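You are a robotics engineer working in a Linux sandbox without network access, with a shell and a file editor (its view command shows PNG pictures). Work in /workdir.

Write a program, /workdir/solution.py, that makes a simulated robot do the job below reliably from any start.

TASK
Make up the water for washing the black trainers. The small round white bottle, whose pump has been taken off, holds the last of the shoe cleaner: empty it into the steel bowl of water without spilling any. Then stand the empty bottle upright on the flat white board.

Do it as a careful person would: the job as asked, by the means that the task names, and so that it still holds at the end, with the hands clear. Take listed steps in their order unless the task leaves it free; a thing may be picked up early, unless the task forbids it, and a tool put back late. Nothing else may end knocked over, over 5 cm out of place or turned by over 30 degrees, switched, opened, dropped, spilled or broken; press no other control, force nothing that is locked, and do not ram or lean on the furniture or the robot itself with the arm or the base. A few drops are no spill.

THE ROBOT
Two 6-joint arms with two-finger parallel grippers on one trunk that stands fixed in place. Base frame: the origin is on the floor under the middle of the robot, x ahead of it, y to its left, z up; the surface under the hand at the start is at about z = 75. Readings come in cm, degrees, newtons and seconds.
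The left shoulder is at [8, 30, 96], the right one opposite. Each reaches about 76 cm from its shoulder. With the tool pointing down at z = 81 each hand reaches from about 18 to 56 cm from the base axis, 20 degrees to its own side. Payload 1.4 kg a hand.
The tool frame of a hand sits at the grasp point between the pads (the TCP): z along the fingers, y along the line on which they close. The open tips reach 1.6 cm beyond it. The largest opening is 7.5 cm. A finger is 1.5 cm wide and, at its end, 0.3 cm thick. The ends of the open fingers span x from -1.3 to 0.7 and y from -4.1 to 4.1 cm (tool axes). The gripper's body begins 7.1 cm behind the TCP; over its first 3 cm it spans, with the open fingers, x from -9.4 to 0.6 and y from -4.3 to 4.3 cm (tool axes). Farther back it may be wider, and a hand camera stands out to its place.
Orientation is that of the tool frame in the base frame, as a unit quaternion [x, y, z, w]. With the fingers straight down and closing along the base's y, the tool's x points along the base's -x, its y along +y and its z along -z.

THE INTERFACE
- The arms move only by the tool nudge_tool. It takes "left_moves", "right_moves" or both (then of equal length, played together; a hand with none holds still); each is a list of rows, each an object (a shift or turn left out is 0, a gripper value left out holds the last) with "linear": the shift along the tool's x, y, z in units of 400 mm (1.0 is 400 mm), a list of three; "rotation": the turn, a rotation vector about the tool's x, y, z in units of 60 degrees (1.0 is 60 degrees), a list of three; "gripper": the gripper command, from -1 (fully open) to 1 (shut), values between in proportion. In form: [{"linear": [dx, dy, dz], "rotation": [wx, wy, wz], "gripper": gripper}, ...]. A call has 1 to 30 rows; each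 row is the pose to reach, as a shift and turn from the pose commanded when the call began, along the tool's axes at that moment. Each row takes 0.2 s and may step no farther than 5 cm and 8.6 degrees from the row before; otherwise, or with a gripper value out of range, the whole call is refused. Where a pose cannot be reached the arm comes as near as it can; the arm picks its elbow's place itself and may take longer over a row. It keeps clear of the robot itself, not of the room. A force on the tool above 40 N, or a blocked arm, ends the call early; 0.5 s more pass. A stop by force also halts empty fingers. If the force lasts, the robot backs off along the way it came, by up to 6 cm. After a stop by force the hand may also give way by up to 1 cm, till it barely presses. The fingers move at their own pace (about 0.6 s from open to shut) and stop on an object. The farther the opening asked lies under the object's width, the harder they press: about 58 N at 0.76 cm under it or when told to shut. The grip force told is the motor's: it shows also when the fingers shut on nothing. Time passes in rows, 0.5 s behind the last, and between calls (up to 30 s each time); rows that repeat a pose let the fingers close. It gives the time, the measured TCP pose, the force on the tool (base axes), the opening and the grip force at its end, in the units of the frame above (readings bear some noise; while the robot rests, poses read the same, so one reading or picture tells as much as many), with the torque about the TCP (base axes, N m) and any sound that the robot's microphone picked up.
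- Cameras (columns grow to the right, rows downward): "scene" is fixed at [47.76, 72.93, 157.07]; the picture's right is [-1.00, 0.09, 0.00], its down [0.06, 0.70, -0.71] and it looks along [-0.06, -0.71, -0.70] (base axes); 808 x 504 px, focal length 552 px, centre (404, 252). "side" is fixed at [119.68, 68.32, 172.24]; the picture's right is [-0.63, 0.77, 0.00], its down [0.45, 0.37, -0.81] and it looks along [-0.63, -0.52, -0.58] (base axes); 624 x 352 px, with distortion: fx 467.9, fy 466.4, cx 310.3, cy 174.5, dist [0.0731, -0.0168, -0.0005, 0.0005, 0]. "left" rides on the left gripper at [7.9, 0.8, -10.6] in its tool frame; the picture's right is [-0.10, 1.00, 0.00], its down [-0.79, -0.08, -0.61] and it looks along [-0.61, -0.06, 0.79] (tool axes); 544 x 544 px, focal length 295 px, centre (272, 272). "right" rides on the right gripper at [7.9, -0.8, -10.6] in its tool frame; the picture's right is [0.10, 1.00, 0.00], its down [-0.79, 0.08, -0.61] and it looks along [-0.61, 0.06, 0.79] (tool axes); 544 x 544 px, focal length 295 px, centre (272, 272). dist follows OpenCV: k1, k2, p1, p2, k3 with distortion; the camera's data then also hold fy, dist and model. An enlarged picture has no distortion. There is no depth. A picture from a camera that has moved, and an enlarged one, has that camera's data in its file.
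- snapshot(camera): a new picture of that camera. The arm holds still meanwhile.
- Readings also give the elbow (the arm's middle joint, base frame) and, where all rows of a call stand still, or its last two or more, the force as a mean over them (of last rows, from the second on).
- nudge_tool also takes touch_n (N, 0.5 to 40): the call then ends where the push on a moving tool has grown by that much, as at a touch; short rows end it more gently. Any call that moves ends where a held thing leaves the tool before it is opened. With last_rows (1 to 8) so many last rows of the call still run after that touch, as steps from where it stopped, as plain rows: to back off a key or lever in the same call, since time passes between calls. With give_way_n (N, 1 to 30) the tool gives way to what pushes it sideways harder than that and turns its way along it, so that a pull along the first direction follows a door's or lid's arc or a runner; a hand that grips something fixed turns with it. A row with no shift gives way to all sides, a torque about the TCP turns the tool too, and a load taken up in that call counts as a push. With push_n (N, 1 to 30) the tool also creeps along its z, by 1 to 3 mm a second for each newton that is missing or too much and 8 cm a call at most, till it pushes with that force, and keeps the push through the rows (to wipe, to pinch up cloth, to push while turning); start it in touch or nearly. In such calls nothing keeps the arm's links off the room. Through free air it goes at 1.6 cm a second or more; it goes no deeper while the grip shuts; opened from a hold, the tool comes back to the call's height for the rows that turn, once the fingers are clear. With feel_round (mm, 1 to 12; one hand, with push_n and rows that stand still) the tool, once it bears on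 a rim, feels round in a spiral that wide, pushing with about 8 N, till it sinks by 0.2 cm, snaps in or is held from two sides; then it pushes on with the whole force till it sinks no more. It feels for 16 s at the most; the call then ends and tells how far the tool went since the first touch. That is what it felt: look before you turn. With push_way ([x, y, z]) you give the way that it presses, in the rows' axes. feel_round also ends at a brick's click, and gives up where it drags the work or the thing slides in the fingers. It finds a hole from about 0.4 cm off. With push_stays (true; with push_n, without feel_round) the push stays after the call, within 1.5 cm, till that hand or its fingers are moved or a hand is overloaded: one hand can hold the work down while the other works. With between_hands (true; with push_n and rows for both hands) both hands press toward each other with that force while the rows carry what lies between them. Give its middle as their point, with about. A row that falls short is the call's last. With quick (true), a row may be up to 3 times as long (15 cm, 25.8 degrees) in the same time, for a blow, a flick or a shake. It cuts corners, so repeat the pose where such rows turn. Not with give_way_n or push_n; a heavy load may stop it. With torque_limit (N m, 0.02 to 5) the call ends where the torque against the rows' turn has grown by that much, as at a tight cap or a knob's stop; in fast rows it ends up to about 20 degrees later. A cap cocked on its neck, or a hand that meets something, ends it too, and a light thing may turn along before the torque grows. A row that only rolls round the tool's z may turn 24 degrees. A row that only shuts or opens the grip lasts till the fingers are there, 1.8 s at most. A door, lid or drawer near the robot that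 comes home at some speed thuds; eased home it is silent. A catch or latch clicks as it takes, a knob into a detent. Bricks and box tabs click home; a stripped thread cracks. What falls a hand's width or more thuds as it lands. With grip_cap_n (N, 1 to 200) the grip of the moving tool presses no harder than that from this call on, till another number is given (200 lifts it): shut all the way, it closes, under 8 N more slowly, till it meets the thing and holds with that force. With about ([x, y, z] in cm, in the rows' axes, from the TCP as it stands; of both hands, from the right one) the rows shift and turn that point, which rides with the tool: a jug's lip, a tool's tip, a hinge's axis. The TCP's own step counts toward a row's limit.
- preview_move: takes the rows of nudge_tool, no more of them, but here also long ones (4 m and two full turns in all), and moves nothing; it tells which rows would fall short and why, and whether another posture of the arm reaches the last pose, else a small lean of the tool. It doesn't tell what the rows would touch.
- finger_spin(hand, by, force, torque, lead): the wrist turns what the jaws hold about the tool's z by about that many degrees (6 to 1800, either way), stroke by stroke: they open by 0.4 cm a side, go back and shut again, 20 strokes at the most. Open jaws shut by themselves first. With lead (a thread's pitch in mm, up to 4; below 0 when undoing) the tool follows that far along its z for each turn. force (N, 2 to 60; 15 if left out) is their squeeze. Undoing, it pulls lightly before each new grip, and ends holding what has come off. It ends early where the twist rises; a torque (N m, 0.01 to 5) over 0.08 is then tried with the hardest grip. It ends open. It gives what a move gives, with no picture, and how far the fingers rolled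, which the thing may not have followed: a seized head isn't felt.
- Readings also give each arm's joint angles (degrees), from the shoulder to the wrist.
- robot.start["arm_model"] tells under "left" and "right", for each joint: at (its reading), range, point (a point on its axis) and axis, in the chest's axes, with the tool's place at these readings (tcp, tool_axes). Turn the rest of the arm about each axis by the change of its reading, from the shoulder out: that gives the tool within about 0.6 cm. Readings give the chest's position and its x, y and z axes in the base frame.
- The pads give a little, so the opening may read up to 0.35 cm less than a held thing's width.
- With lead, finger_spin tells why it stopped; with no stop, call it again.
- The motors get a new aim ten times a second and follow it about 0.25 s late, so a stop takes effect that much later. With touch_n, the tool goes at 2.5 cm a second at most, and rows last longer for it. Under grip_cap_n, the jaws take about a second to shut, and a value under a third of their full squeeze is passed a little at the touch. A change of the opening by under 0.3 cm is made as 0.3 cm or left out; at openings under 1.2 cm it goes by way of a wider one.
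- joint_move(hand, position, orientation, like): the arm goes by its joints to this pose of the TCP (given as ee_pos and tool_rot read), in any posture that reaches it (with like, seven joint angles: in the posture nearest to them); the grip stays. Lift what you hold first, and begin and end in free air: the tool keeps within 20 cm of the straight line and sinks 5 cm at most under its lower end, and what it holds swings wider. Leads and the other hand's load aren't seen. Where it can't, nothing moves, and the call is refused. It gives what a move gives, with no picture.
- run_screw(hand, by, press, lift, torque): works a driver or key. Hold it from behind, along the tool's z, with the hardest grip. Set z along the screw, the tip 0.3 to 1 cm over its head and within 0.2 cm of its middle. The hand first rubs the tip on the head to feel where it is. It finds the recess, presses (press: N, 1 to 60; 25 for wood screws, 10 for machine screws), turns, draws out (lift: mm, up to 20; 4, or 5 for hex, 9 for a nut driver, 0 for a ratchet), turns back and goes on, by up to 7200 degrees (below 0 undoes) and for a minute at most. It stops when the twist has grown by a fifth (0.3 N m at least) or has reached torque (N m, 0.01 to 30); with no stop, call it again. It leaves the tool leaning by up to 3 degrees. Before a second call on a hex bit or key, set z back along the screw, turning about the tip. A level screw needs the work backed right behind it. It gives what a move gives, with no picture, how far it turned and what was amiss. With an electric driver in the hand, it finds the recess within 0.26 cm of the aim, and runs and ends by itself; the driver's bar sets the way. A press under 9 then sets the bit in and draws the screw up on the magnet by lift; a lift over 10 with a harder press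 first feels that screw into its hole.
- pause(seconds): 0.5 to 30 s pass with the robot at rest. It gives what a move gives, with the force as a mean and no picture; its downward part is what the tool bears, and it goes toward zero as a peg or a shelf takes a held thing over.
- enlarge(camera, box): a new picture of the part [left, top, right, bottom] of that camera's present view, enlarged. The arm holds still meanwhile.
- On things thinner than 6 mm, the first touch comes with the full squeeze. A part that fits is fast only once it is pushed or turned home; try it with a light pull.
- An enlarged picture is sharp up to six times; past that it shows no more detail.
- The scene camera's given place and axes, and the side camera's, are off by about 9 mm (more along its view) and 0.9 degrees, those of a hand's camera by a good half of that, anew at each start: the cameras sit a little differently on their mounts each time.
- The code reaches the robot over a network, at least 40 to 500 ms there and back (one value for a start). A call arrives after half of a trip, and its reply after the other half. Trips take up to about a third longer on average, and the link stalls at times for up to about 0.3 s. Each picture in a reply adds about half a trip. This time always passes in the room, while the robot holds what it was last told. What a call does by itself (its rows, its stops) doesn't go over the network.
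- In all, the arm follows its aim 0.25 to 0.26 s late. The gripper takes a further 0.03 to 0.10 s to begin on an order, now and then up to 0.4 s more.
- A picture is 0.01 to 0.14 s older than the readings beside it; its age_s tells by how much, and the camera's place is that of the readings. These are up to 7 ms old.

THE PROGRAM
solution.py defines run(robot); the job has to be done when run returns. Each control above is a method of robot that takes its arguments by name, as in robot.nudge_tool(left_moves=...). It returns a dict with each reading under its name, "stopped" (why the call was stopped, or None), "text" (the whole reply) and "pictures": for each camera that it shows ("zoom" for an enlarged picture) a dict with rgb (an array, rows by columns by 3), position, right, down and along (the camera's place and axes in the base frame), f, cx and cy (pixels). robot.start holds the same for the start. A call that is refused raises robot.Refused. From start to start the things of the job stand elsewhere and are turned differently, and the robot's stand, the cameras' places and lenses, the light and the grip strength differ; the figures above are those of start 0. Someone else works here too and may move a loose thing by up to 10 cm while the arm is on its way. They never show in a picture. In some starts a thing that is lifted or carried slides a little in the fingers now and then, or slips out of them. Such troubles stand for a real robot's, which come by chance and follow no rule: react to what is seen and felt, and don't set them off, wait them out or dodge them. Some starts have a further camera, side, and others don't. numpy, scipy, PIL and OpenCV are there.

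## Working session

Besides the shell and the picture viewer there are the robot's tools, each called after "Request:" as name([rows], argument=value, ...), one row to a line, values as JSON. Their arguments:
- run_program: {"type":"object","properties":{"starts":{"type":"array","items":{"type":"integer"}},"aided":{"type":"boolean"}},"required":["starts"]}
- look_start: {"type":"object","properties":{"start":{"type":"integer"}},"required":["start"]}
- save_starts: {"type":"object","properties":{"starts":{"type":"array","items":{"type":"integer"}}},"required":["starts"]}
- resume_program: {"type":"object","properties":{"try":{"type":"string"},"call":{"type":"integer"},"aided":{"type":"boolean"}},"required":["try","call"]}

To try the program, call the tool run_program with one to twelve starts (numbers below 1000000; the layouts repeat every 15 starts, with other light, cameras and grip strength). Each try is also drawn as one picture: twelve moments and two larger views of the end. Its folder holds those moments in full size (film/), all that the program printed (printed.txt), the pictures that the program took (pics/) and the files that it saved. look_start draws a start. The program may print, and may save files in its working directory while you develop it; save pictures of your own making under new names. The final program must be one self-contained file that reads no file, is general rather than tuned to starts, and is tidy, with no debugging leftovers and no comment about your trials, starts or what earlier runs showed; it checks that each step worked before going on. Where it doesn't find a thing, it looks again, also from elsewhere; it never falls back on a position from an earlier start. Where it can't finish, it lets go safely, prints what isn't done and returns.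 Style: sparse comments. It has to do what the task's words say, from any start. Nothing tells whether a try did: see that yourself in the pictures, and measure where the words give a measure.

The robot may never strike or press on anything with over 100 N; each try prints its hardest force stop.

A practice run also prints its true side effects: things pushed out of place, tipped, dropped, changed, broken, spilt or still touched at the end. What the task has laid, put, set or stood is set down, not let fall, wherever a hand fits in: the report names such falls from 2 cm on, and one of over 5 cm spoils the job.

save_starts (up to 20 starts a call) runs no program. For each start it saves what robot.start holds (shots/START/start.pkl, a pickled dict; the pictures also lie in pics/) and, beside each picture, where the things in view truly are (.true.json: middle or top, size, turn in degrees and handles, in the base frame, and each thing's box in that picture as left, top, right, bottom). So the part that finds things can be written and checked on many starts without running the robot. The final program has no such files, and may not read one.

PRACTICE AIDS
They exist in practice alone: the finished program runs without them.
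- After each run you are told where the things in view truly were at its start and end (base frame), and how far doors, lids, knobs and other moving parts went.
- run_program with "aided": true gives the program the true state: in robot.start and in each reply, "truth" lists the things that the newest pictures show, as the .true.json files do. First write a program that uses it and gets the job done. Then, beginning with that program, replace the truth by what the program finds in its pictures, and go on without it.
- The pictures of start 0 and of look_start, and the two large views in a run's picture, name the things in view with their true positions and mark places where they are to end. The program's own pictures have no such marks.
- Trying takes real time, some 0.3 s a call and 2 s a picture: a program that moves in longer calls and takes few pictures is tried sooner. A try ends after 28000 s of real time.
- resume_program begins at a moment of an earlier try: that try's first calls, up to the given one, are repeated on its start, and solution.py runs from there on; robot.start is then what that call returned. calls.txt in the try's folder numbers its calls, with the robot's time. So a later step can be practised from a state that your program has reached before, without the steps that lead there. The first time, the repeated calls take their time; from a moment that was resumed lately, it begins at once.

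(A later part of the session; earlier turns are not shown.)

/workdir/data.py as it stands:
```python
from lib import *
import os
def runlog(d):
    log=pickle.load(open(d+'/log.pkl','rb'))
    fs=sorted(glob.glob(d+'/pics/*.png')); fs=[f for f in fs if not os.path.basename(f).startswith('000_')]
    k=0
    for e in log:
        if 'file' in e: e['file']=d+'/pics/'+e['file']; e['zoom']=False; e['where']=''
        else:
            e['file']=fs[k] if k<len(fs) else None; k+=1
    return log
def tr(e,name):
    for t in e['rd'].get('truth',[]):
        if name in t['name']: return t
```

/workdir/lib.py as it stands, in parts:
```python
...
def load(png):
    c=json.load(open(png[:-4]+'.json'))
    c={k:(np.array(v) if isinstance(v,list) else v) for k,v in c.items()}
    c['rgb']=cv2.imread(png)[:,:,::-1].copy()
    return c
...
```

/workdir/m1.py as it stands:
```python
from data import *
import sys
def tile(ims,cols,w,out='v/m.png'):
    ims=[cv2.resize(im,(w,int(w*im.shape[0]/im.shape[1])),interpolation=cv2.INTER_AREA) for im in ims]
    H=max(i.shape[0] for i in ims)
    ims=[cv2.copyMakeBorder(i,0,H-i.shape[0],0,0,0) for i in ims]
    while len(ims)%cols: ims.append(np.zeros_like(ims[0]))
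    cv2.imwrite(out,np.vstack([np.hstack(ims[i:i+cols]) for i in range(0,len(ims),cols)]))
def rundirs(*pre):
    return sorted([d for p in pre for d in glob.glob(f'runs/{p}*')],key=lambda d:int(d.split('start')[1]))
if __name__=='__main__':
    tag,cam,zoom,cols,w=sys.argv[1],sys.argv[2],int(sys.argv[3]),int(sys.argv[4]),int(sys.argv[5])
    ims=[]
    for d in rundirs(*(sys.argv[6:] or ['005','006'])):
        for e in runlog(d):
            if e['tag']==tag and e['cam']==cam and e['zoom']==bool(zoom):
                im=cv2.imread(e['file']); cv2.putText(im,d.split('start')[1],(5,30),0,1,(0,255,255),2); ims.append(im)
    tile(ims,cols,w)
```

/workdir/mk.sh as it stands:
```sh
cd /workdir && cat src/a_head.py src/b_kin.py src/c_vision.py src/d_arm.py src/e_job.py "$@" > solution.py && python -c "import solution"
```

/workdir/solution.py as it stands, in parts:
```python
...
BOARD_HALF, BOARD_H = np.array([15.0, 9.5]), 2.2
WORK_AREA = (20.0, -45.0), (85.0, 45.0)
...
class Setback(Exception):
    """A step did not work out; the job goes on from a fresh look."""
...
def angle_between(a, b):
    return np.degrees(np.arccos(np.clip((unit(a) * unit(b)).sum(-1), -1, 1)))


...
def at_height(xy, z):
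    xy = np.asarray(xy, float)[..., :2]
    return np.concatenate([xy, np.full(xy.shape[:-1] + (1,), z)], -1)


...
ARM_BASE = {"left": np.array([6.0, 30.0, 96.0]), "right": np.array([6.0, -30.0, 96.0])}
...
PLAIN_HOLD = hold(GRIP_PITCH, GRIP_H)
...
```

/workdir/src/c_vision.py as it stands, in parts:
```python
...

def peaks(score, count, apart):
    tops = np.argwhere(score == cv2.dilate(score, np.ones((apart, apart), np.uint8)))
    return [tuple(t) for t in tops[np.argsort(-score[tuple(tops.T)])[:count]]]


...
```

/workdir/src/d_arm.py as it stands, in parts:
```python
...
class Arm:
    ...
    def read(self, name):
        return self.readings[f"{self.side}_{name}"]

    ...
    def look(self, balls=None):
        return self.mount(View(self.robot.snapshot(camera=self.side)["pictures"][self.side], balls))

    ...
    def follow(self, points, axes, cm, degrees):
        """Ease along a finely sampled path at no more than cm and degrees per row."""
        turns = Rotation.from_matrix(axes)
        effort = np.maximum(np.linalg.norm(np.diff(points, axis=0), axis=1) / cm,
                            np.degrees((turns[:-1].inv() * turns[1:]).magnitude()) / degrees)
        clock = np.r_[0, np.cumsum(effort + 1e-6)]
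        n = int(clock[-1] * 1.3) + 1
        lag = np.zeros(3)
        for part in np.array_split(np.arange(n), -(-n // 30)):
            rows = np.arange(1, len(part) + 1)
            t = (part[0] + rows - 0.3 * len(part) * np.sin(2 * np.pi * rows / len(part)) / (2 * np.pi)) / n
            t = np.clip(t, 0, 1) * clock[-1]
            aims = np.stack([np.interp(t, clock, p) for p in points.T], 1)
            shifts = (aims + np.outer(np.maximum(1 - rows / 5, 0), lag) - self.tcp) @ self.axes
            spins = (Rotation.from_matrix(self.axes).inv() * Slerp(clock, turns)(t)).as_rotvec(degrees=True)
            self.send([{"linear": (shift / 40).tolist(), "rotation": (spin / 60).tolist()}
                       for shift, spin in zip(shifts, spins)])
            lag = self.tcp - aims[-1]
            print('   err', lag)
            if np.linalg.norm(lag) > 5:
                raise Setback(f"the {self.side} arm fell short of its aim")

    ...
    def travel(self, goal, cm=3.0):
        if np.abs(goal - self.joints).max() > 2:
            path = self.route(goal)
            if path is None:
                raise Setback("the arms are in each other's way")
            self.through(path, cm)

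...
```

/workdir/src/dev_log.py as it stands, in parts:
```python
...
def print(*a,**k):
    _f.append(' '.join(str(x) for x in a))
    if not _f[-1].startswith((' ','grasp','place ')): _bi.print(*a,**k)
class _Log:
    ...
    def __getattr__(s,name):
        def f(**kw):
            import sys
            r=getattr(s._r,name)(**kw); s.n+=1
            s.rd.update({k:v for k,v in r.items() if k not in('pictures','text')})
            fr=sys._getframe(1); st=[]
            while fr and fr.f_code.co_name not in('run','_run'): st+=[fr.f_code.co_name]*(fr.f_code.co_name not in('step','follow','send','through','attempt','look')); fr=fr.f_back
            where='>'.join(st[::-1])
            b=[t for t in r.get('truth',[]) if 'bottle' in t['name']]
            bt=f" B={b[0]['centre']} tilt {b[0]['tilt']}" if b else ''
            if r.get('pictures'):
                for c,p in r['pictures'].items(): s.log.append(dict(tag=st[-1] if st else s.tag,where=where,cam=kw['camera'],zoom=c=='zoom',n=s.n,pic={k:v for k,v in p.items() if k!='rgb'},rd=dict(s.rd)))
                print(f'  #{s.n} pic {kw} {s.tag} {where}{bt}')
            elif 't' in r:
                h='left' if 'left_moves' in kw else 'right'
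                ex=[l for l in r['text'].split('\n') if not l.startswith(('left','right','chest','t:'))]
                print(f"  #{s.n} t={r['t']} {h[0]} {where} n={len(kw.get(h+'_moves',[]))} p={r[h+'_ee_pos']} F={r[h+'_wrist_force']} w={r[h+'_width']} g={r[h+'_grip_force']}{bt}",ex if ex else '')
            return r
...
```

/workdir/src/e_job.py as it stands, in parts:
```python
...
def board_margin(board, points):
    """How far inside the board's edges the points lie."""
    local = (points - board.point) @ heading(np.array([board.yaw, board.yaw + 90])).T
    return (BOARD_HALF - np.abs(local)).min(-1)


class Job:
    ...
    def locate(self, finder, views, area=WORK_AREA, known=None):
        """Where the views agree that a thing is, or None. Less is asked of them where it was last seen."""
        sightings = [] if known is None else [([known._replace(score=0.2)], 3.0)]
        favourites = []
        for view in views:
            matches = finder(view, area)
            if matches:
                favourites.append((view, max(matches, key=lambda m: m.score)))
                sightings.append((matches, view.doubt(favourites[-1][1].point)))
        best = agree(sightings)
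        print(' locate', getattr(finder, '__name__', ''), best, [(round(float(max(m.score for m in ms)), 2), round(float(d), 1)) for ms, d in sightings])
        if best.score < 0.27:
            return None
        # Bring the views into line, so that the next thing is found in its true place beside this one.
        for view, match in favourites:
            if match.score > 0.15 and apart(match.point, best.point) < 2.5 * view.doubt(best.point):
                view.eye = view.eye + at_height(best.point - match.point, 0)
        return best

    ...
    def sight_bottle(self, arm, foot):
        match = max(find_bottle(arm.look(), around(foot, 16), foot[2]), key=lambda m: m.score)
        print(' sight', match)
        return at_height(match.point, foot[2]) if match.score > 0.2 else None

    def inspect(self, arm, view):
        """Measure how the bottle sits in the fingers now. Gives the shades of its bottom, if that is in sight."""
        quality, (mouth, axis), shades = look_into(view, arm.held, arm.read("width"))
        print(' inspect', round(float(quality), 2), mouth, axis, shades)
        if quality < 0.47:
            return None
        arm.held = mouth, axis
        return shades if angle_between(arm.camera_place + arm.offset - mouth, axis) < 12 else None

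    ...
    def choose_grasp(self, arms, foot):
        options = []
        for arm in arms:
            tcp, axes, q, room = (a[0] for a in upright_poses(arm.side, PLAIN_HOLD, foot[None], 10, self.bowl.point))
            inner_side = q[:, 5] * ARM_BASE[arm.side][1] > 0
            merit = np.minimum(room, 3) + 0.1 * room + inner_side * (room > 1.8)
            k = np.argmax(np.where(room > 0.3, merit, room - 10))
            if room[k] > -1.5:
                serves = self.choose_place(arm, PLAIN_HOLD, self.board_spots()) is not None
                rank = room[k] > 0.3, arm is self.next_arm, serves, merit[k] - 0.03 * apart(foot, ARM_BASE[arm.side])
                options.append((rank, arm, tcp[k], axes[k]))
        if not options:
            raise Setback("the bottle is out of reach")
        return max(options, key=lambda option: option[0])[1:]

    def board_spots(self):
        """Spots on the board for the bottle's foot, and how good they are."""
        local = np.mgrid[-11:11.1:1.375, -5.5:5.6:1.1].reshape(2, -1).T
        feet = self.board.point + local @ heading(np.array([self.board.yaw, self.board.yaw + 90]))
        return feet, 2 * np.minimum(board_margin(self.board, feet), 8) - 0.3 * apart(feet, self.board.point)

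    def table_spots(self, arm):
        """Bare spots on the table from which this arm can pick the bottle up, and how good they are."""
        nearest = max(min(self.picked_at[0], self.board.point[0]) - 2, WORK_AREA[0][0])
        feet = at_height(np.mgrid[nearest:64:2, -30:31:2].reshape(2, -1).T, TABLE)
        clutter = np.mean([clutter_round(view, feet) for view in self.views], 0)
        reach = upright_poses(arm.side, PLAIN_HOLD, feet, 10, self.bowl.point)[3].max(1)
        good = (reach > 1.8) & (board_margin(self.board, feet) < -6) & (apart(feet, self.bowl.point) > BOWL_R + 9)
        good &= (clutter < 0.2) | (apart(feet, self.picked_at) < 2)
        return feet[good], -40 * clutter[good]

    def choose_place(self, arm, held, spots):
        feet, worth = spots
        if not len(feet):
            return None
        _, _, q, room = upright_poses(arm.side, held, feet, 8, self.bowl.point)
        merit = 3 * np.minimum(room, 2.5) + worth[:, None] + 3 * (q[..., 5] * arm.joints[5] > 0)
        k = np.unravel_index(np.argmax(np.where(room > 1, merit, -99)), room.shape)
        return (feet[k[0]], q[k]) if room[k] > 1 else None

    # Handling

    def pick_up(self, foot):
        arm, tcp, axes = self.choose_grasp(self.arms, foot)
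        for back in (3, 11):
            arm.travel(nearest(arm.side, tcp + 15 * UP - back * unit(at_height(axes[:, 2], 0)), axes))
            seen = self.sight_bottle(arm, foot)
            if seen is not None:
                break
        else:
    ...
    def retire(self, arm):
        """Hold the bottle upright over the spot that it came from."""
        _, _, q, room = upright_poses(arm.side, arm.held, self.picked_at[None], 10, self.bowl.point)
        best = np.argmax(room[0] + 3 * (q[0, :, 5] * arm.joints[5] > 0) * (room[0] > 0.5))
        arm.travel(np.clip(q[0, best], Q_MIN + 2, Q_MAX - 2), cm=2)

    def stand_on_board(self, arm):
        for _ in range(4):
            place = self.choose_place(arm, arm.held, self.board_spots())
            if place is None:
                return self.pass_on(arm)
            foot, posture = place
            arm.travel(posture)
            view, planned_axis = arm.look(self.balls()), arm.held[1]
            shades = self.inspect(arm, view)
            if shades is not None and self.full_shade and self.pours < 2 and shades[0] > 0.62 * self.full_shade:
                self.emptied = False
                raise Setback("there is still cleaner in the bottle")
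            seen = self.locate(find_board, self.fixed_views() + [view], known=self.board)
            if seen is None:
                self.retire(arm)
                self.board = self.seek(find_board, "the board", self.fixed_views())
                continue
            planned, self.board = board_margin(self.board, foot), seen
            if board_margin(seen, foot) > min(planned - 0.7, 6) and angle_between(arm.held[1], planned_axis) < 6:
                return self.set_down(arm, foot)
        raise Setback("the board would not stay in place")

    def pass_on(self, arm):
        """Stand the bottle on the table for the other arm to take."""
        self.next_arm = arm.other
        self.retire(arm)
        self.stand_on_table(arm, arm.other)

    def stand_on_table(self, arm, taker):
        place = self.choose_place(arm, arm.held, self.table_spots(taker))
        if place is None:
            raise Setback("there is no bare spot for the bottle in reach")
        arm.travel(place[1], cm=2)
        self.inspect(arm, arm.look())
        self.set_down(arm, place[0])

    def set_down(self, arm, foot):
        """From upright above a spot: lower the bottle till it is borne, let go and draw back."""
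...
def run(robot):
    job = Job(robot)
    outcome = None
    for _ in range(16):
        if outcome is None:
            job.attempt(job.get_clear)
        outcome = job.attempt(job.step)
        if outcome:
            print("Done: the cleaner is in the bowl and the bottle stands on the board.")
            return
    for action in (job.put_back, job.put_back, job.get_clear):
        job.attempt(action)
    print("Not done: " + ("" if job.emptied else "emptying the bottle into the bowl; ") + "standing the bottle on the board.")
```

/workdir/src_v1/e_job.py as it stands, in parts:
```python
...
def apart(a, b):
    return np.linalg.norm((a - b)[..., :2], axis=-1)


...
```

View /workdir/runs/011_start1005/film.png

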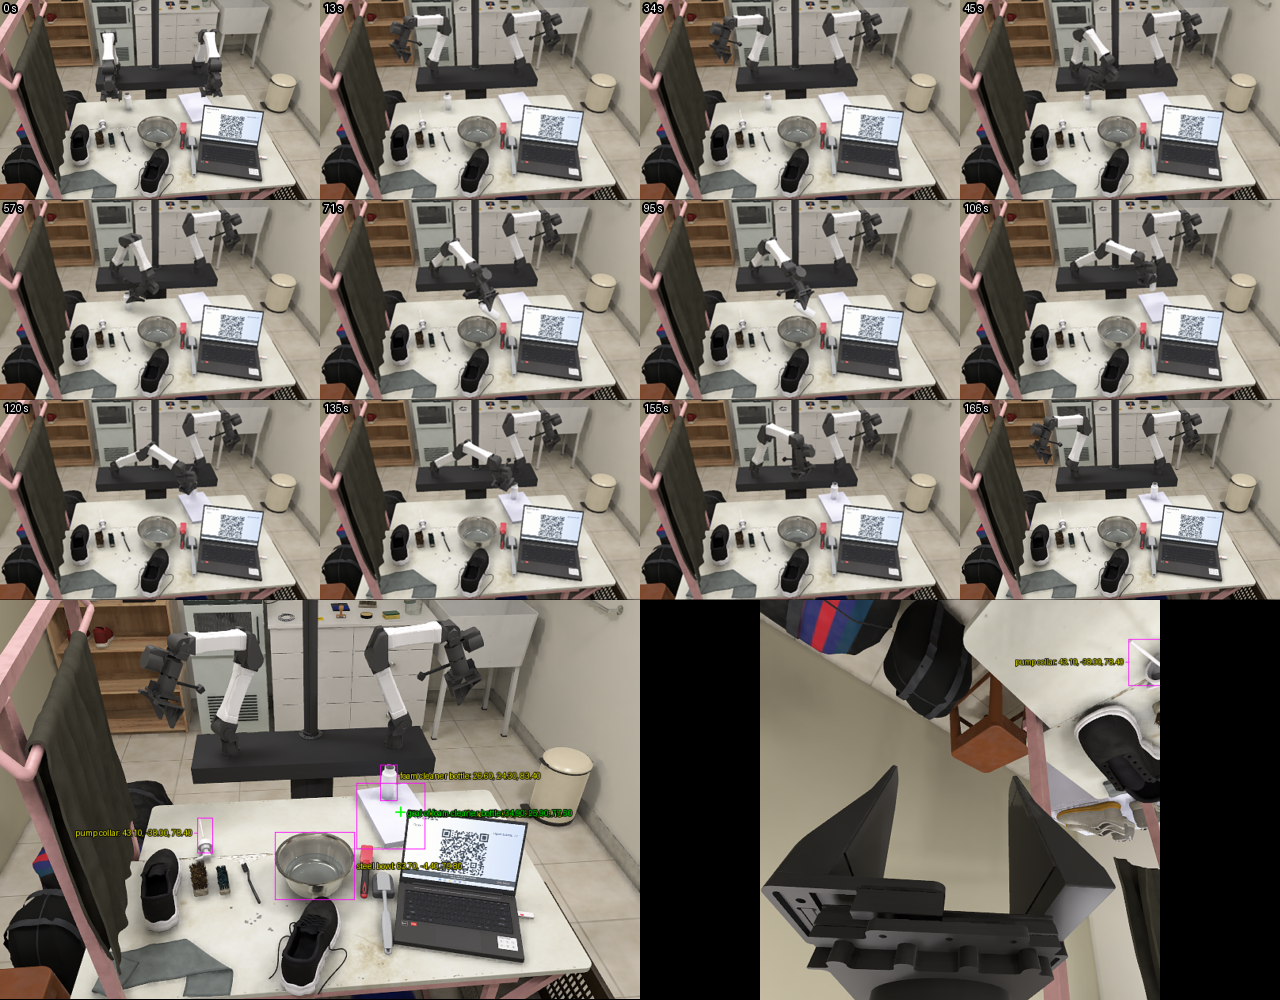

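```bash
cd /workdir; python - <<'E'
import pickle
L=pickle.load(open('runs/010_start30/log.pkl','rb'))
for e in (L[4],L[-1]):
    for t in e['rd'].get('truth',[]):
        if 'bottle' in t['name'] or 'bowl' in t['name'] or 'board' in t['name']: print(t)
E
for d in runs/011_*; do echo $d $(grep inspect $d/trace.txt | sed -E 's/ inspect //; s/ +/ /g' | tr '\n' '|'); done; cat v1.py; cat runs/011_start1001/printed.txt | head
```

```text
{'name': 'foam cleaner bottle', 'centre': [31.7, -21.3, 81.2], 'size': [4.9, 4.9, 12.4], 'yaw': 50.0, 'tilt': 0, 'foot_top_z': [75.0, 87.3]}
{'name': 'steel bowl', 'centre': [63.7, -4.4, 79.8], 'size': [22.6, 22.3, 9.6], 'yaw': 90.0, 'tilt': 0, 'foot_top_z': [75.0, 84.6]}
{'name': 'white shelf board', 'centre': [34.9, 25.9, 76.1], 'size': [30.0, 19.0, 2.2], 'yaw': -171.0, 'tilt': 0, 'foot_top_z': [75.0, 77.2]}
{'name': 'foam cleaner bottle', 'centre': [25.4, 22.2, 83.4], 'size': [4.9, 4.9, 12.4], 'yaw': -102.0, 'tilt': 0, 'foot_top_z': [77.2, 89.5]}
{'name': 'steel bowl', 'centre': [63.7, -4.4, 79.8], 'size': [22.6, 22.3, 9.6], 'yaw': 90.0, 'tilt': 0, 'foot_top_z': [75.0, 84.6]}
{'name': 'white shelf board', 'centre': [34.9, 25.9, 76.1], 'size': [30.0, 19.0, 2.2], 'yaw': -171.0, 'tilt': 0, 'foot_top_z': [75.0, 77.2]}
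runs/011_start1001 0.64 [ 3.03 0.29 -4.13] [ 0.62 0. -0.79] [0.16 0.2 ]|0.78 [ 2.93 0.17 -4.09] [ 0.61 0. -0.8 ] [0.22 0.24]|0.75 [ 2.95 0.14 -3.94] [ 0.64 0. -0.77] [0.05 0.09]|
runs/011_start1002 0.82 [ 2.66 0.09 -3.67] [ 0.59 0. -0.81] [0.16 0.19]|0.72 [ 1.57 0.02 -2.96] [ 0.5 0. -0.87] [0.15 0.22]|0.72 [ 1.31 0.06 -3.25] [ 0.43 0. -0.9 ] [0.1 0.15]|
runs/011_start1003 0.77 [ 2.02 -0.01 -3.53] [ 0.58 0. -0.81] [0.17 0.2 ]|0.71 [ 1.55 -0.02 -2.96] [ 0.56 0. -0.83] [0.16 0.26]|0.66 [ 1.3 0. -3.17] [ 0.38 0. -0.92] [0.11 0.19]|0.65 [ 1.28 0. -3.16] [ 0.39 0. -0.92] [0.11 0.19]|
runs/011_start1004 0.79 [ 2.33 0.07 -3.81] [ 0.61 0. -0.79] [0.16 0.18]|0.72 [ 1.63 0.02 -3.26] [ 0.52 0. -0.85] [0.17 0.24]|0.57 [ 0.46 0.06 -2.31] [ 0.38 0. -0.93] [0.11 0.19]|0.62 [ 0.16 0.04 -2.42] [ 0.3 0. -0.95] [0.16 0.23]|0.66 [ 2.87 -0.25 -3.92] [ 0.62 0. -0.78] [0.04 0.1 ]|0.69 [ 2.87 -0.24 -3.91] [ 0.63 0. -0.78] [0.05 0.11]|
runs/011_start1005 0.79 [ 2.64 -0.02 -3.99] [ 0.61 0. -0.8 ] [0.22 0.24]|0.56 [ 2.11 -0.09 -3.67] [ 0.51 0. -0.86] [0.19 0.36]|0.75 [ 2.65 -0.02 -4.03] [ 0.61 0. -0.8 ] [0.08 0.12]|0.73 [ 2.45 0.01 -4.02] [ 0.55 0. -0.84] [0.08 0.12]|
runs/011_start1006 0.78 [ 2.47 -0.19 -3.86] [ 0.58 0. -0.81] [0.19 0.21]|0.72 [ 2.51 -0.24 -3.82] [ 0.61 0. -0.8 ] [0.15 0.24]|0.68 [ 2.54 -0.19 -3.83] [ 0.63 0. -0.78] [0.06 0.1 ]|
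runs/011_start1007 0.78 [ 2.56 0. -3.24] [ 0.62 0. -0.78] [0.17 0.21]|0.77 [ 2.52 -0.02 -3.22] [ 0.63 0. -0.78] [0.23 0.24]|0.73 [ 2.52 0.01 -3.22] [ 0.66 0. -0.75] [0.07 0.11]|
runs/011_start1008 0.76 [ 2.25 0.13 -3.09] [ 0.63 0. -0.77] [0.17 0.19]|0.74 [ 2.23 0.09 -3.09] [ 0.61 0. -0.79] [0.19 0.2 ]|0.68 [ 2.2 0.12 -3.06] [ 0.64 0. -0.77] [0.05 0.08]|
runs/011_start1009 0.79 [ 2.72 -0.09 -3.98] [ 0.61 0. -0.79] [0.16 0.18]|0.76 [ 2.66 -0.05 -3.95] [ 0.6 0. -0.8] [0.06 0.21]|0.74 [ 2.75 -0.01 -3.97] [ 0.61 0. -0.79] [0.04 0.08]|
runs/011_start1010 0.81 [ 2.6 0.07 -3.46] [ 0.6 0. -0.8] [0.17 0.2 ]|0.55 [ 1.85 -0.02 -2.59] [ 0.57 0. -0.82] [0.34 0.37]|0.75 [ 2.58 0.07 -3.43] [ 0.62 0. -0.78] [0.07 0.11]|
runs/011_start1011 0.8 [ 2.7 0.09 -3.72] [ 0.6 0. -0.8] [0.16 0.18]|0.76 [ 2.62 0.01 -3.63] [ 0.61 0. -0.8 ] [0.24 0.25]|0.7 [ 1.34 0.04 -3.06] [ 0.4 0. -0.92] [0.07 0.14]|0.72 [ 1.34 0.04 -3.06] [ 0.4 0. -0.92] [0.06 0.13]|
runs/011_start1012 0.77 [ 2.77 0.17 -3.65] [ 0.63 0. -0.77] [0.19 0.22]|0.77 [ 2.69 0.01 -3.56] [ 0.63 0. -0.78] [0.18 0.22]|0.79 [ 2.62 0.06 -3.54] [ 0.62 0. -0.78] [0.07 0.1 ]|
from bench import *
import sys
d=sys.argv[1]; ns=[int(x) for x in sys.argv[2].split(',')]
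ims=[]
for e in runlog(d):
    if e['n'] in ns and e['n']:
        im=cv2.imread(e['file']); cv2.putText(im,f"#{e['n']}",(5,25),0,.8,(0,255,255),2); ims.append(im)
tile(ims,int(sys.argv[3]),int(sys.argv[4]))
Done: the cleaner is in the bowl and the bottle stands on the board.
```

```bash
cd /workdir; cat > v2.py <<'E'
from bench import *
import sys,glob
ims=[]
for d in sorted(glob.glob('runs/%s_*'%sys.argv[1])):
    L=[e for e in runlog(d) if e['n'] and e['cam'] in('left','right')]
    a=[e for e in L if e.get('where')=='pick_up'][:1]+[e for e in L if e.get('where')=='stand_on_board'][-1:]
    for e in a:
        im=cv2.imread(e['file'])[60:400,100:440].copy(); cv2.putText(im,f"{d[-4:]} #{e['n']}",(5,25),0,.8,(0,255,255),2); ims.append(im)
tile(ims,8,160)
E
python v2.py 011
```

```text
(no output)
```

View /workdir/v/m.png

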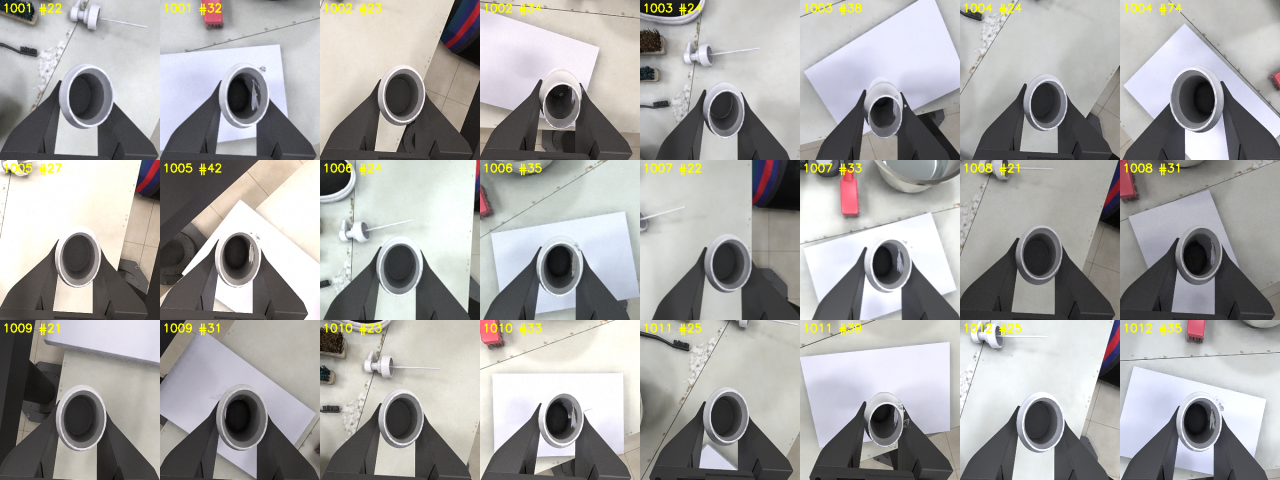

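```bash
cd /workdir; python - <<'E'
from bench import *
ims=[]
for d,ns in (('runs/011_start1001',(22,32)),('runs/011_start1012',(25,35))):
    for e in runlog(d):
        if e['n'] in ns: ims.append(cv2.resize(cv2.imread(e['file'])[160:360,180:380],None,fx=2,fy=2,interpolation=cv2.INTER_CUBIC))
tile(ims,4,320)
E
```

```text
(no output)
```

View /workdir/v/m.png

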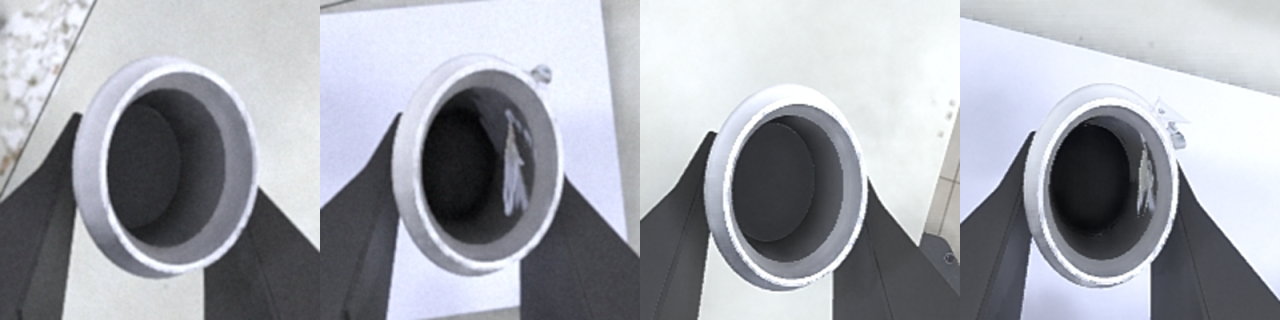

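```bash
cd /workdir; cat lay.py | head -40; sed -n 1,60p bench.py
```

```text
from bench import *
ax=bottle_axis(54.); held=(4.55*ax,ax)
for i in range(15):
    T={k.split()[-1]:v for k,v in truth(i).items()}
    if i==0:
        for k,v in truth(i).items(): print(k,v)
    b=np.array(T['bottle']['centre']); w=np.array(T['bowl']['centre']); d=np.array(T['board']['centre']); yaw=T['board']['yaw'] if 'yaw' in T['board'] else T['board']['turn']
    s=f"{i:2} bottle {b[:2]} bowl {w[:2]} board {d[:2]} {yaw} "
    for side in('right','left'):
        room=upright_poses(side,held,at_height(b,75)[None],10,w)[3].max()
        local=np.mgrid[-11:11.1:1.375,-5.5:5.6:1.1].reshape(2,-1).T
        feet=at_height(d,77.2)+local@heading(np.array([yaw,yaw+90.]))
        r=upright_poses(side,held,feet,8,w)[3].max(1); m=(BOARD_HALF-np.abs(local)).min(1)
        s+=f"| {side[0]} grasp {room:.1f} pour {[plan_pour(side,k,held,w)[1] for k in(1,-1)]} margin {m[r>1].max() if (r>1).any() else 0:.1f} "
    print(s.replace('np.',''))
from data import *
from m1 import tile, rundirs
import time
def code(*parts):
    g={}
    exec(compile(''.join(open(f'/workdir/src/{p}.py').read() for p in parts),'sol','exec'),g); return g
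G=code('a_head','b_kin','c_vision'); globals().update({k:v for k,v in G.items() if not k.startswith('__')})
np.set_printoptions(suppress=True,precision=2,linewidth=200)
def pose(rd,side): return np.array(rd[side+'_ee_pos']),Rotation.from_quat(rd[side+'_tool_rot']).as_matrix()
def balls(rd):
    c=[];r=[]
    for side in('left','right'):
        t,a=pose(rd,side); b=forward(side,inverse(side,t,a))[2]; c.append(b); r.append(BALL_RADII+0.5)
        if rd[side+'_width']<5:
            u=bottle_axis(54.); c.append(bottle_balls(t,a,(u*4.55,u))); r.append(np.full(4,2.5))
    return np.vstack(c),np.concatenate(r)
def cases(tags,cams=None,runs=('005','006')):
    for d in rundirs(*runs):
        log=runlog(d); T={}
        for e in log:
            for t in e['rd'].get('truth',[]): T[t['name'].split()[-1]]=t
            cam=e['cam']+('Z' if e['zoom'] else '')
            if e['tag'] in tags and (cams is None or cam in cams):
                e['T']=dict(T); e['name']=f"{d.split('start')[1]:>2} {e['tag']} {cam}"; e['pic']=load(e['file']); e['dir']=d
                yield e
def shots(ids,cams=('scene','side')):
    for i in ids:
        s=start(i); T={k.split()[-1]:v for k,v in truth(i).items()}
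        for c in cams:
            if c in s['pictures']: yield dict(name=f'{i:>2} shot {c}',pic=s['pictures'][c],rd=s,T=T,cam=c)
```

```bash
cd /workdir; python lay.py | cut -c1-200
```

```text
foam cleaner bottle {'name': 'foam cleaner bottle', 'centre': [31.7, -21.3, 81.2], 'size': [4.9, 4.9, 12.4], 'yaw': 50.0, 'tilt': 0, 'foot_top_z': [75.0, 87.3]}
steel bowl {'name': 'steel bowl', 'centre': [63.7, -4.4, 79.8], 'size': [22.6, 22.3, 9.6], 'yaw': 90.0, 'tilt': 0, 'foot_top_z': [75.0, 84.6], 'box': [0, 332, 111, 471]}
white shelf board {'name': 'white shelf board', 'centre': [34.9, 25.9, 76.1], 'size': [30.0, 19.0, 2.2], 'yaw': -171.0, 'tilt': 0, 'foot_top_z': [75.0, 77.2], 'box': [0, 0, 365, 291]}
pump collar {'name': 'pump collar', 'centre': [43.1, -38.0, 78.4], 'size': [4.4, 4.4, 13.2], 'yaw': 142.0, 'tilt': 103, 'foot_top_z': [74.2, 82.6]}
foam cleaner pump {'name': 'foam cleaner pump', 'centre': [51.2, -36.8, 76.3], 'handles': [[52.2, -36.1, 76.2]], 'moves': 'slides', 'axis': [-0.95, -0.2, 0.23], 'now': -0.0, 'shut_open': [0.0, 1.3]}
stiff nylon shoe brush {'name': 'stiff nylon shoe brush', 'centre': [62.5, -30.8, 76.8], 'size': [3.1, 9.2, 3.6], 'yaw': 99.0, 'tilt': 0, 'foot_top_z': [75.0, 78.6]}
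horsehair shoe brush {'name': 'horsehair shoe brush', 'centre': [62.1, -37.6, 77.2], 'size': [4.1, 9.8, 4.4], 'yaw': 99.0, 'tilt': 0, 'foot_top_z': [75.0, 79.4]}
narrow detail brush {'name': 'narrow detail brush', 'centre': [63.2, -22.7, 75.5], 'size': [1.6, 17.2, 1.0], 'yaw': 107.0, 'tilt': 0, 'foot_top_z': [75.0, 76.0]}
laptop lid {'name': 'laptop lid', 'centre': [67.8, 36.8, 86.6], 'handles': [[64.1, 37.8, 96.7]], 'moves': 'turns', 'axis': [-0.27, -0.96, 0.0], 'pivot': [71.9, 35.7, 76.6], 'now': 111.0, 'shut_open': 
red sole brush {'name': 'red sole brush', 'centre': [62.6, 10.9, 77.0], 'size': [3.7, 19.2, 4.0], 'yaw': 78.0, 'tilt': 0, 'foot_top_z': [75.0, 79.0], 'box': [113, 302, 139, 327]}
tongue of the black left trainer {'name': 'tongue of the black left trainer', 'centre': [64.8, -48.1, 83.8], 'handles': [[69.3, -47.5, 86.8]], 'moves': 'turns', 'axis': [0.14, -0.99, 0.0], 'pivot': [5
black left trainer {'name': 'black left trainer', 'centre': [64.6, -47.9, 81.1], 'size': [11.2, 30.5, 12.2], 'yaw': 98.0, 'tilt': 0, 'foot_top_z': [75.0, 87.2]}
laptop esc key {'name': 'laptop esc key', 'centre': [71.9, 22.0, 76.5], 'handles': [[71.9, 22.0, 76.6]], 'moves': 'slides', 'axis': [0.0, 0.0, -1.0], 'now': -0.0, 'shut_open': [0.0, 0.2]}
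laptop f one key {'name': 'laptop f one key', 'centre': [72.4, 23.8, 76.5], 'handles': [[72.4, 23.8, 76.6]], 'moves': 'slides', 'axis': [0.0, 0.0, -1.0], 'now': -0.0, 'shut_open': [0.0, 0.2]}
laptop f two key {'name': 'laptop f two key', 'centre': [72.9, 25.6, 76.5], 'handles': [[72.9, 25.6, 76.6]], 'moves': 'slides', 'axis': [0.0, 0.0, -1.0], 'now': -0.0, 'shut_open': [0.0, 0.2]}
laptop f three key {'name': 'laptop f three key', 'centre': [73.4, 27.4, 76.5], 'handles': [[73.4, 27.4, 76.6]], 'moves': 'slides', 'axis': [0.0, 0.0, -1.0], 'now': -0.0, 'shut_open': [0.0, 0.2]}
 0 bottle [ 31.7 -21.3] bowl [63.7 -4.4] board [34.9 25.9] -171.0 | r grasp 3.0 pour [True_, True_] margin 7.3 | l grasp 2.0 pour [True_, True_] margin 9.5 
 1 bottle [ 44.7 -31.1] bowl [68.7 -4.4] board [39.4  3.1] 68.0 | r grasp 3.0 pour [True_, True_] margin 9.5 | l grasp -1.5 pour [True_, True_] margin 9.5 
 2 bottle [ 35.4 -28.6] bowl [68.7 -4.4] board [44.8  9. ] -87.0 | r grasp 3.0 pour [True_, True_] margin 9.5 | l grasp -1.5 pour [True_, True_] margin 9.5 
 3 bottle [ 39.6 -20.2] bowl [68.7 -4.4] board [39.2  5.5] -2.0 | r grasp 3.0 pour [True_, True_] margin 9.5 | l grasp -0.9 pour [True_, True_] margin 9.5 
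 4 bottle [ 28.7 -10.2] bowl [63.7  0.6] board [32.7 13.3] 179.0 | r grasp 3.0 pour [True_, True_] margin 9.5 | l grasp 3.0 pour [True_, True_] margin 9.5 
 5 bottle [ 48.1 -26.7] bowl [68.7 -4.4] board [38.3  4.7] 70.0 | r grasp 3.0 pour [True_, True_] margin 9.5 | l grasp -1.5 pour [True_, True_] margin 9.5 
 6 bottle [ 47.8 -19.2] bowl [68.7 -9.4] board [40.3  3.5] -103.0 | r grasp 3.0 pour [True_, True_] margin 9.5 | l grasp -1.5 pour [True_, True_] margin 9.5 
 7 bottle [ 40.  -22.2] bowl [68.7 -4.4] board [39.3 15. ] 72.0 | r grasp 3.0 pour [True_, True_] margin 9.5 | l grasp -1.5 pour [True_, True_] margin 9.5 
 8 bottle [ 49.4 -21.4] bowl [73.7 -4.4] board [48.2  7.1] 91.0 | r grasp 3.0 pour [True_, True_] margin 9.5 | l grasp -1.5 pour [True_, True_] margin 9.5 
 9 bottle [ 53.  -17.1] bowl [68.7  0.6] board [38.4 29.6] -79.0 | r grasp 3.0 pour [True_, True_] margin 5.4 | l grasp -1.5 pour [True_, True_] margin 9.5 
10 bottle [ 49.5 -29.2] bowl [68.7 -4.4] board [37.1 10. ] 101.0 | r grasp 3.0 pour [True_, True_] margin 9.5 | l grasp -1.5 pour [True_, True_] margin 9.5 
11 bottle [ 54.6 -25.1] bowl [73.7 -9.4] board [49.3 11.8] 80.0 | r grasp 3.0 pour [True_, True_] margin 9.5 | l grasp -1.5 pour [True_, True_] margin 9.5 
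12 bottle [ 32.5 -19.6] bowl [68.7 -4.4] board [41.1 23.9] -103.0 | r grasp 3.0 pour [True_, True_] margin 8.1 | l grasp 2.5 pour [True_, True_] margin 9.5 
13 bottle [ 47.7 -28.2] bowl [68.7 -4.4] board [38.1  9.7] -78.0 | r grasp 3.0 pour [True_, True_] margin 9.5 | l grasp -1.5 pour [True_, True_] margin 9.5 
14 bottle [ 39.5 -11.9] bowl [68.7  0.6] board [44.5 24.8] 91.0 | r grasp 3.0 pour [True_, True_] margin 5.4 | l grasp 3.0 pour [True_, True_] margin 9.5 
```

```bash
cd /workdir; rm -rf src_v2; cp -r src src_v2; python - <<'E'
import re
def sub(f,a,b,n=1):
    s=open(f).read(); assert s.count(a)>=1,(f,a); open(f,'w').write(s.replace(a,b) if n==0 else s.replace(a,b,n))
J='src/e_job.py'
s=open(J).read()
s=''.join(l for l in s.splitlines(True) if not l.strip().startswith(("print(' locate'","print(' sight'","print(' inspect'")))
open(J,'w').write(s)
sub('src/d_arm.py',"            print('   err', lag)\n","")
sub('src/c_vision.py',"def peaks(score, count, apart):\n    tops = np.argwhere(score == cv2.dilate(score, np.ones((apart, apart), np.uint8)))","def peaks(score, count, window):\n    tops = np.argwhere(score == cv2.dilate(score, np.ones((window, window), np.uint8)))")
sub(J,'''        nearest = max(min(self.picked_at[0], self.board.point[0]) - 2, WORK_AREA[0][0])
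        feet = at_height(np.mgrid[nearest:64:2,''','''        front = max(min(self.picked_at[0], self.board.point[0]) - 2, WORK_AREA[0][0])
        feet = at_height(np.mgrid[front:64:2,''')
sub(J,'''                serves = self.choose_place(arm, PLAIN_HOLD, self.board_spots()) is not None
                rank = room[k] > 0.3, arm is self.next_arm, serves, merit[k] - 0.03 * apart(foot, ARM_BASE[arm.side])
''','''                rank = (room[k] > 0.3, arm is self.next_arm, room[k] > 1.8 and self.serves_board(arm),
                        merit[k] - 0.03 * apart(foot, ARM_BASE[arm.side]))
''')
sub(J,'''    def board_spots(self):
        """Spots on the board for the bottle's foot, and how good they are."""
        local = np.mgrid[-11:11.1:1.375, -5.5:5.6:1.1].reshape(2, -1).T
''','''    def board_spots(self, spread=0.4):
        """Spots for the bottle's foot within this share of the way to the board's edges, and how good they are."""
        local = np.mgrid[-11:11.1:1.375, -5.5:5.6:1.1].reshape(2, -1).T
        local = local[np.linalg.norm(local / BOARD_HALF, axis=1) <= spread]
''')
sub(J,'''    # Handling
''','''    def serves_board(self, arm):
        return self.choose_place(arm, PLAIN_HOLD, self.board_spots()) is not None

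    def choose_board_place(self, arm):
        """Near the board's middle; farther out only if the other arm cannot take over."""
        place = self.choose_place(arm, arm.held, self.board_spots())
        if place is None and (self.next_arm is not None or not self.serves_board(arm.other)):
            return self.choose_place(arm, arm.held, self.board_spots(spread=1))
        return place

    # Handling
''')
sub(J,'''            place = self.choose_place(arm, arm.held, self.board_spots())
            if place is None:
                return self.pass_on(arm)
''','''            place = self.choose_board_place(arm)
            if place is None:
                return self.pass_on(arm)
''')
sub(J,'''            planned, self.board = board_margin(self.board, foot), seen
            if board_margin(seen, foot) > min(planned - 0.7, 6) and angle_between(arm.held[1], planned_axis) < 6:
''','''            aim, self.board = self.board, seen
            safe = board_margin(seen, foot) > min(board_margin(aim, foot) - 0.7, 6)
            if safe and apart(seen.point, aim.point) < 3 and angle_between(arm.held[1], planned_axis) < 6:
''')
sub(J,'''        self.next_arm = arm.other
        self.retire(arm)
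        self.stand_on_table(arm, arm.other)

    def stand_on_table(self, arm, taker):
        place = self.choose_place(arm, arm.held, self.table_spots(taker))
        if place is None:
            raise Setback("there is no bare spot for the bottle in reach")
        arm.travel(place[1], cm=2)
        self.inspect(arm, arm.look())
        self.set_down(arm, place[0])
''','''        self.next_arm = arm.other
        spots = self.table_spots(arm.other)
        for _ in range(4):
            place = self.choose_place(arm, arm.held, spots)
            if place is None:
                raise Setback("there is no bare spot for the bottle in reach")
            arm.travel(place[1], cm=2)
            planned_axis = arm.held[1]
            self.inspect(arm, arm.look())
            if angle_between(arm.held[1], planned_axis) < 6:
                return self.set_down(arm, place[0])
        raise Setback("the bottle would not stay in place in the fingers")
''')
sub(J,'''    print("Not done: " + ("" if job.emptied else "emptying the bottle into the bowl; ") + "standing the bottle on the board.")''',
'''    if not job.emptied:
        print("Not done: emptying the bottle into the bowl.")
    print("Not done: standing the empty bottle on the board.")''')
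open('src/dev_log.py','a').write('''
def _tap(owner,name,show):
    get=(lambda: globals()[name]) if owner is None else (lambda: getattr(owner,name))
    old=get()
    def _w(*a,**k):
        r=old(*a,**k); print(' '+name,show(r,a)); return r
    if owner is None: globals()[name]=_w
    else: setattr(owner,name,_w)
_tap(None,'agree',lambda r,a:f"{r.score:.2f} {r.point} {r.yaw} {[(round(float(max(m.score for m in ms)),2),round(float(d),1)) for ms,d in a[0]]}")
_tap(None,'look_into',lambda r,a:f"{r[0]:.2f} {r[1][0]} {r[1][1]} {r[2]} along {r[1][0]@r[1][1]:.2f}")
_tap(Job,'sight_bottle',lambda r,a:r)
''')
sub('src/dev_log.py',"'attempt','look')","'attempt','look','_w')")
E
sh mk.sh src/dev_log.py; grep -n "def pass_on" -A 16 solution.py; awk 'length>120' solution.py | grep -v '^ *\(_\|if \|s\.\|print(f\|while\|for c\|ex=\)' | head; grep -n "def retire" -A6 solution.py
```

```text
913:    def pass_on(self, arm):
914-        """Stand the bottle on the table for the other arm to take."""
915-        self.next_arm = arm.other
916-        spots = self.table_spots(arm.other)
917-        for _ in range(4):
918-            place = self.choose_place(arm, arm.held, spots)
919-            if place is None:
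920-                raise Setback("there is no bare spot for the bottle in reach")
921-            arm.travel(place[1], cm=2)
922-            planned_axis = arm.held[1]
923-            self.inspect(arm, arm.look())
924-            if angle_between(arm.held[1], planned_axis) < 6:
925-                return self.set_down(arm, place[0])
926-        raise Setback("the bottle would not stay in place in the fingers")
927-
928-    def set_down(self, arm, foot):
929-        """From upright above a spot: lower the bottle till it is borne, let go and draw back."""
884:    def retire(self, arm):
885-        """Hold the bottle upright over the spot that it came from."""
886-        _, _, q, room = upright_poses(arm.side, arm.held, self.picked_at[None], 10, self.bowl.point)
887-        best = np.argmax(room[0] + 3 * (q[0, :, 5] * arm.joints[5] > 0) * (room[0] > 0.5))
888-        arm.travel(np.clip(q[0, best], Q_MIN + 2, Q_MAX - 2), cm=2)
889-
890-    def stand_on_board(self, arm):
```

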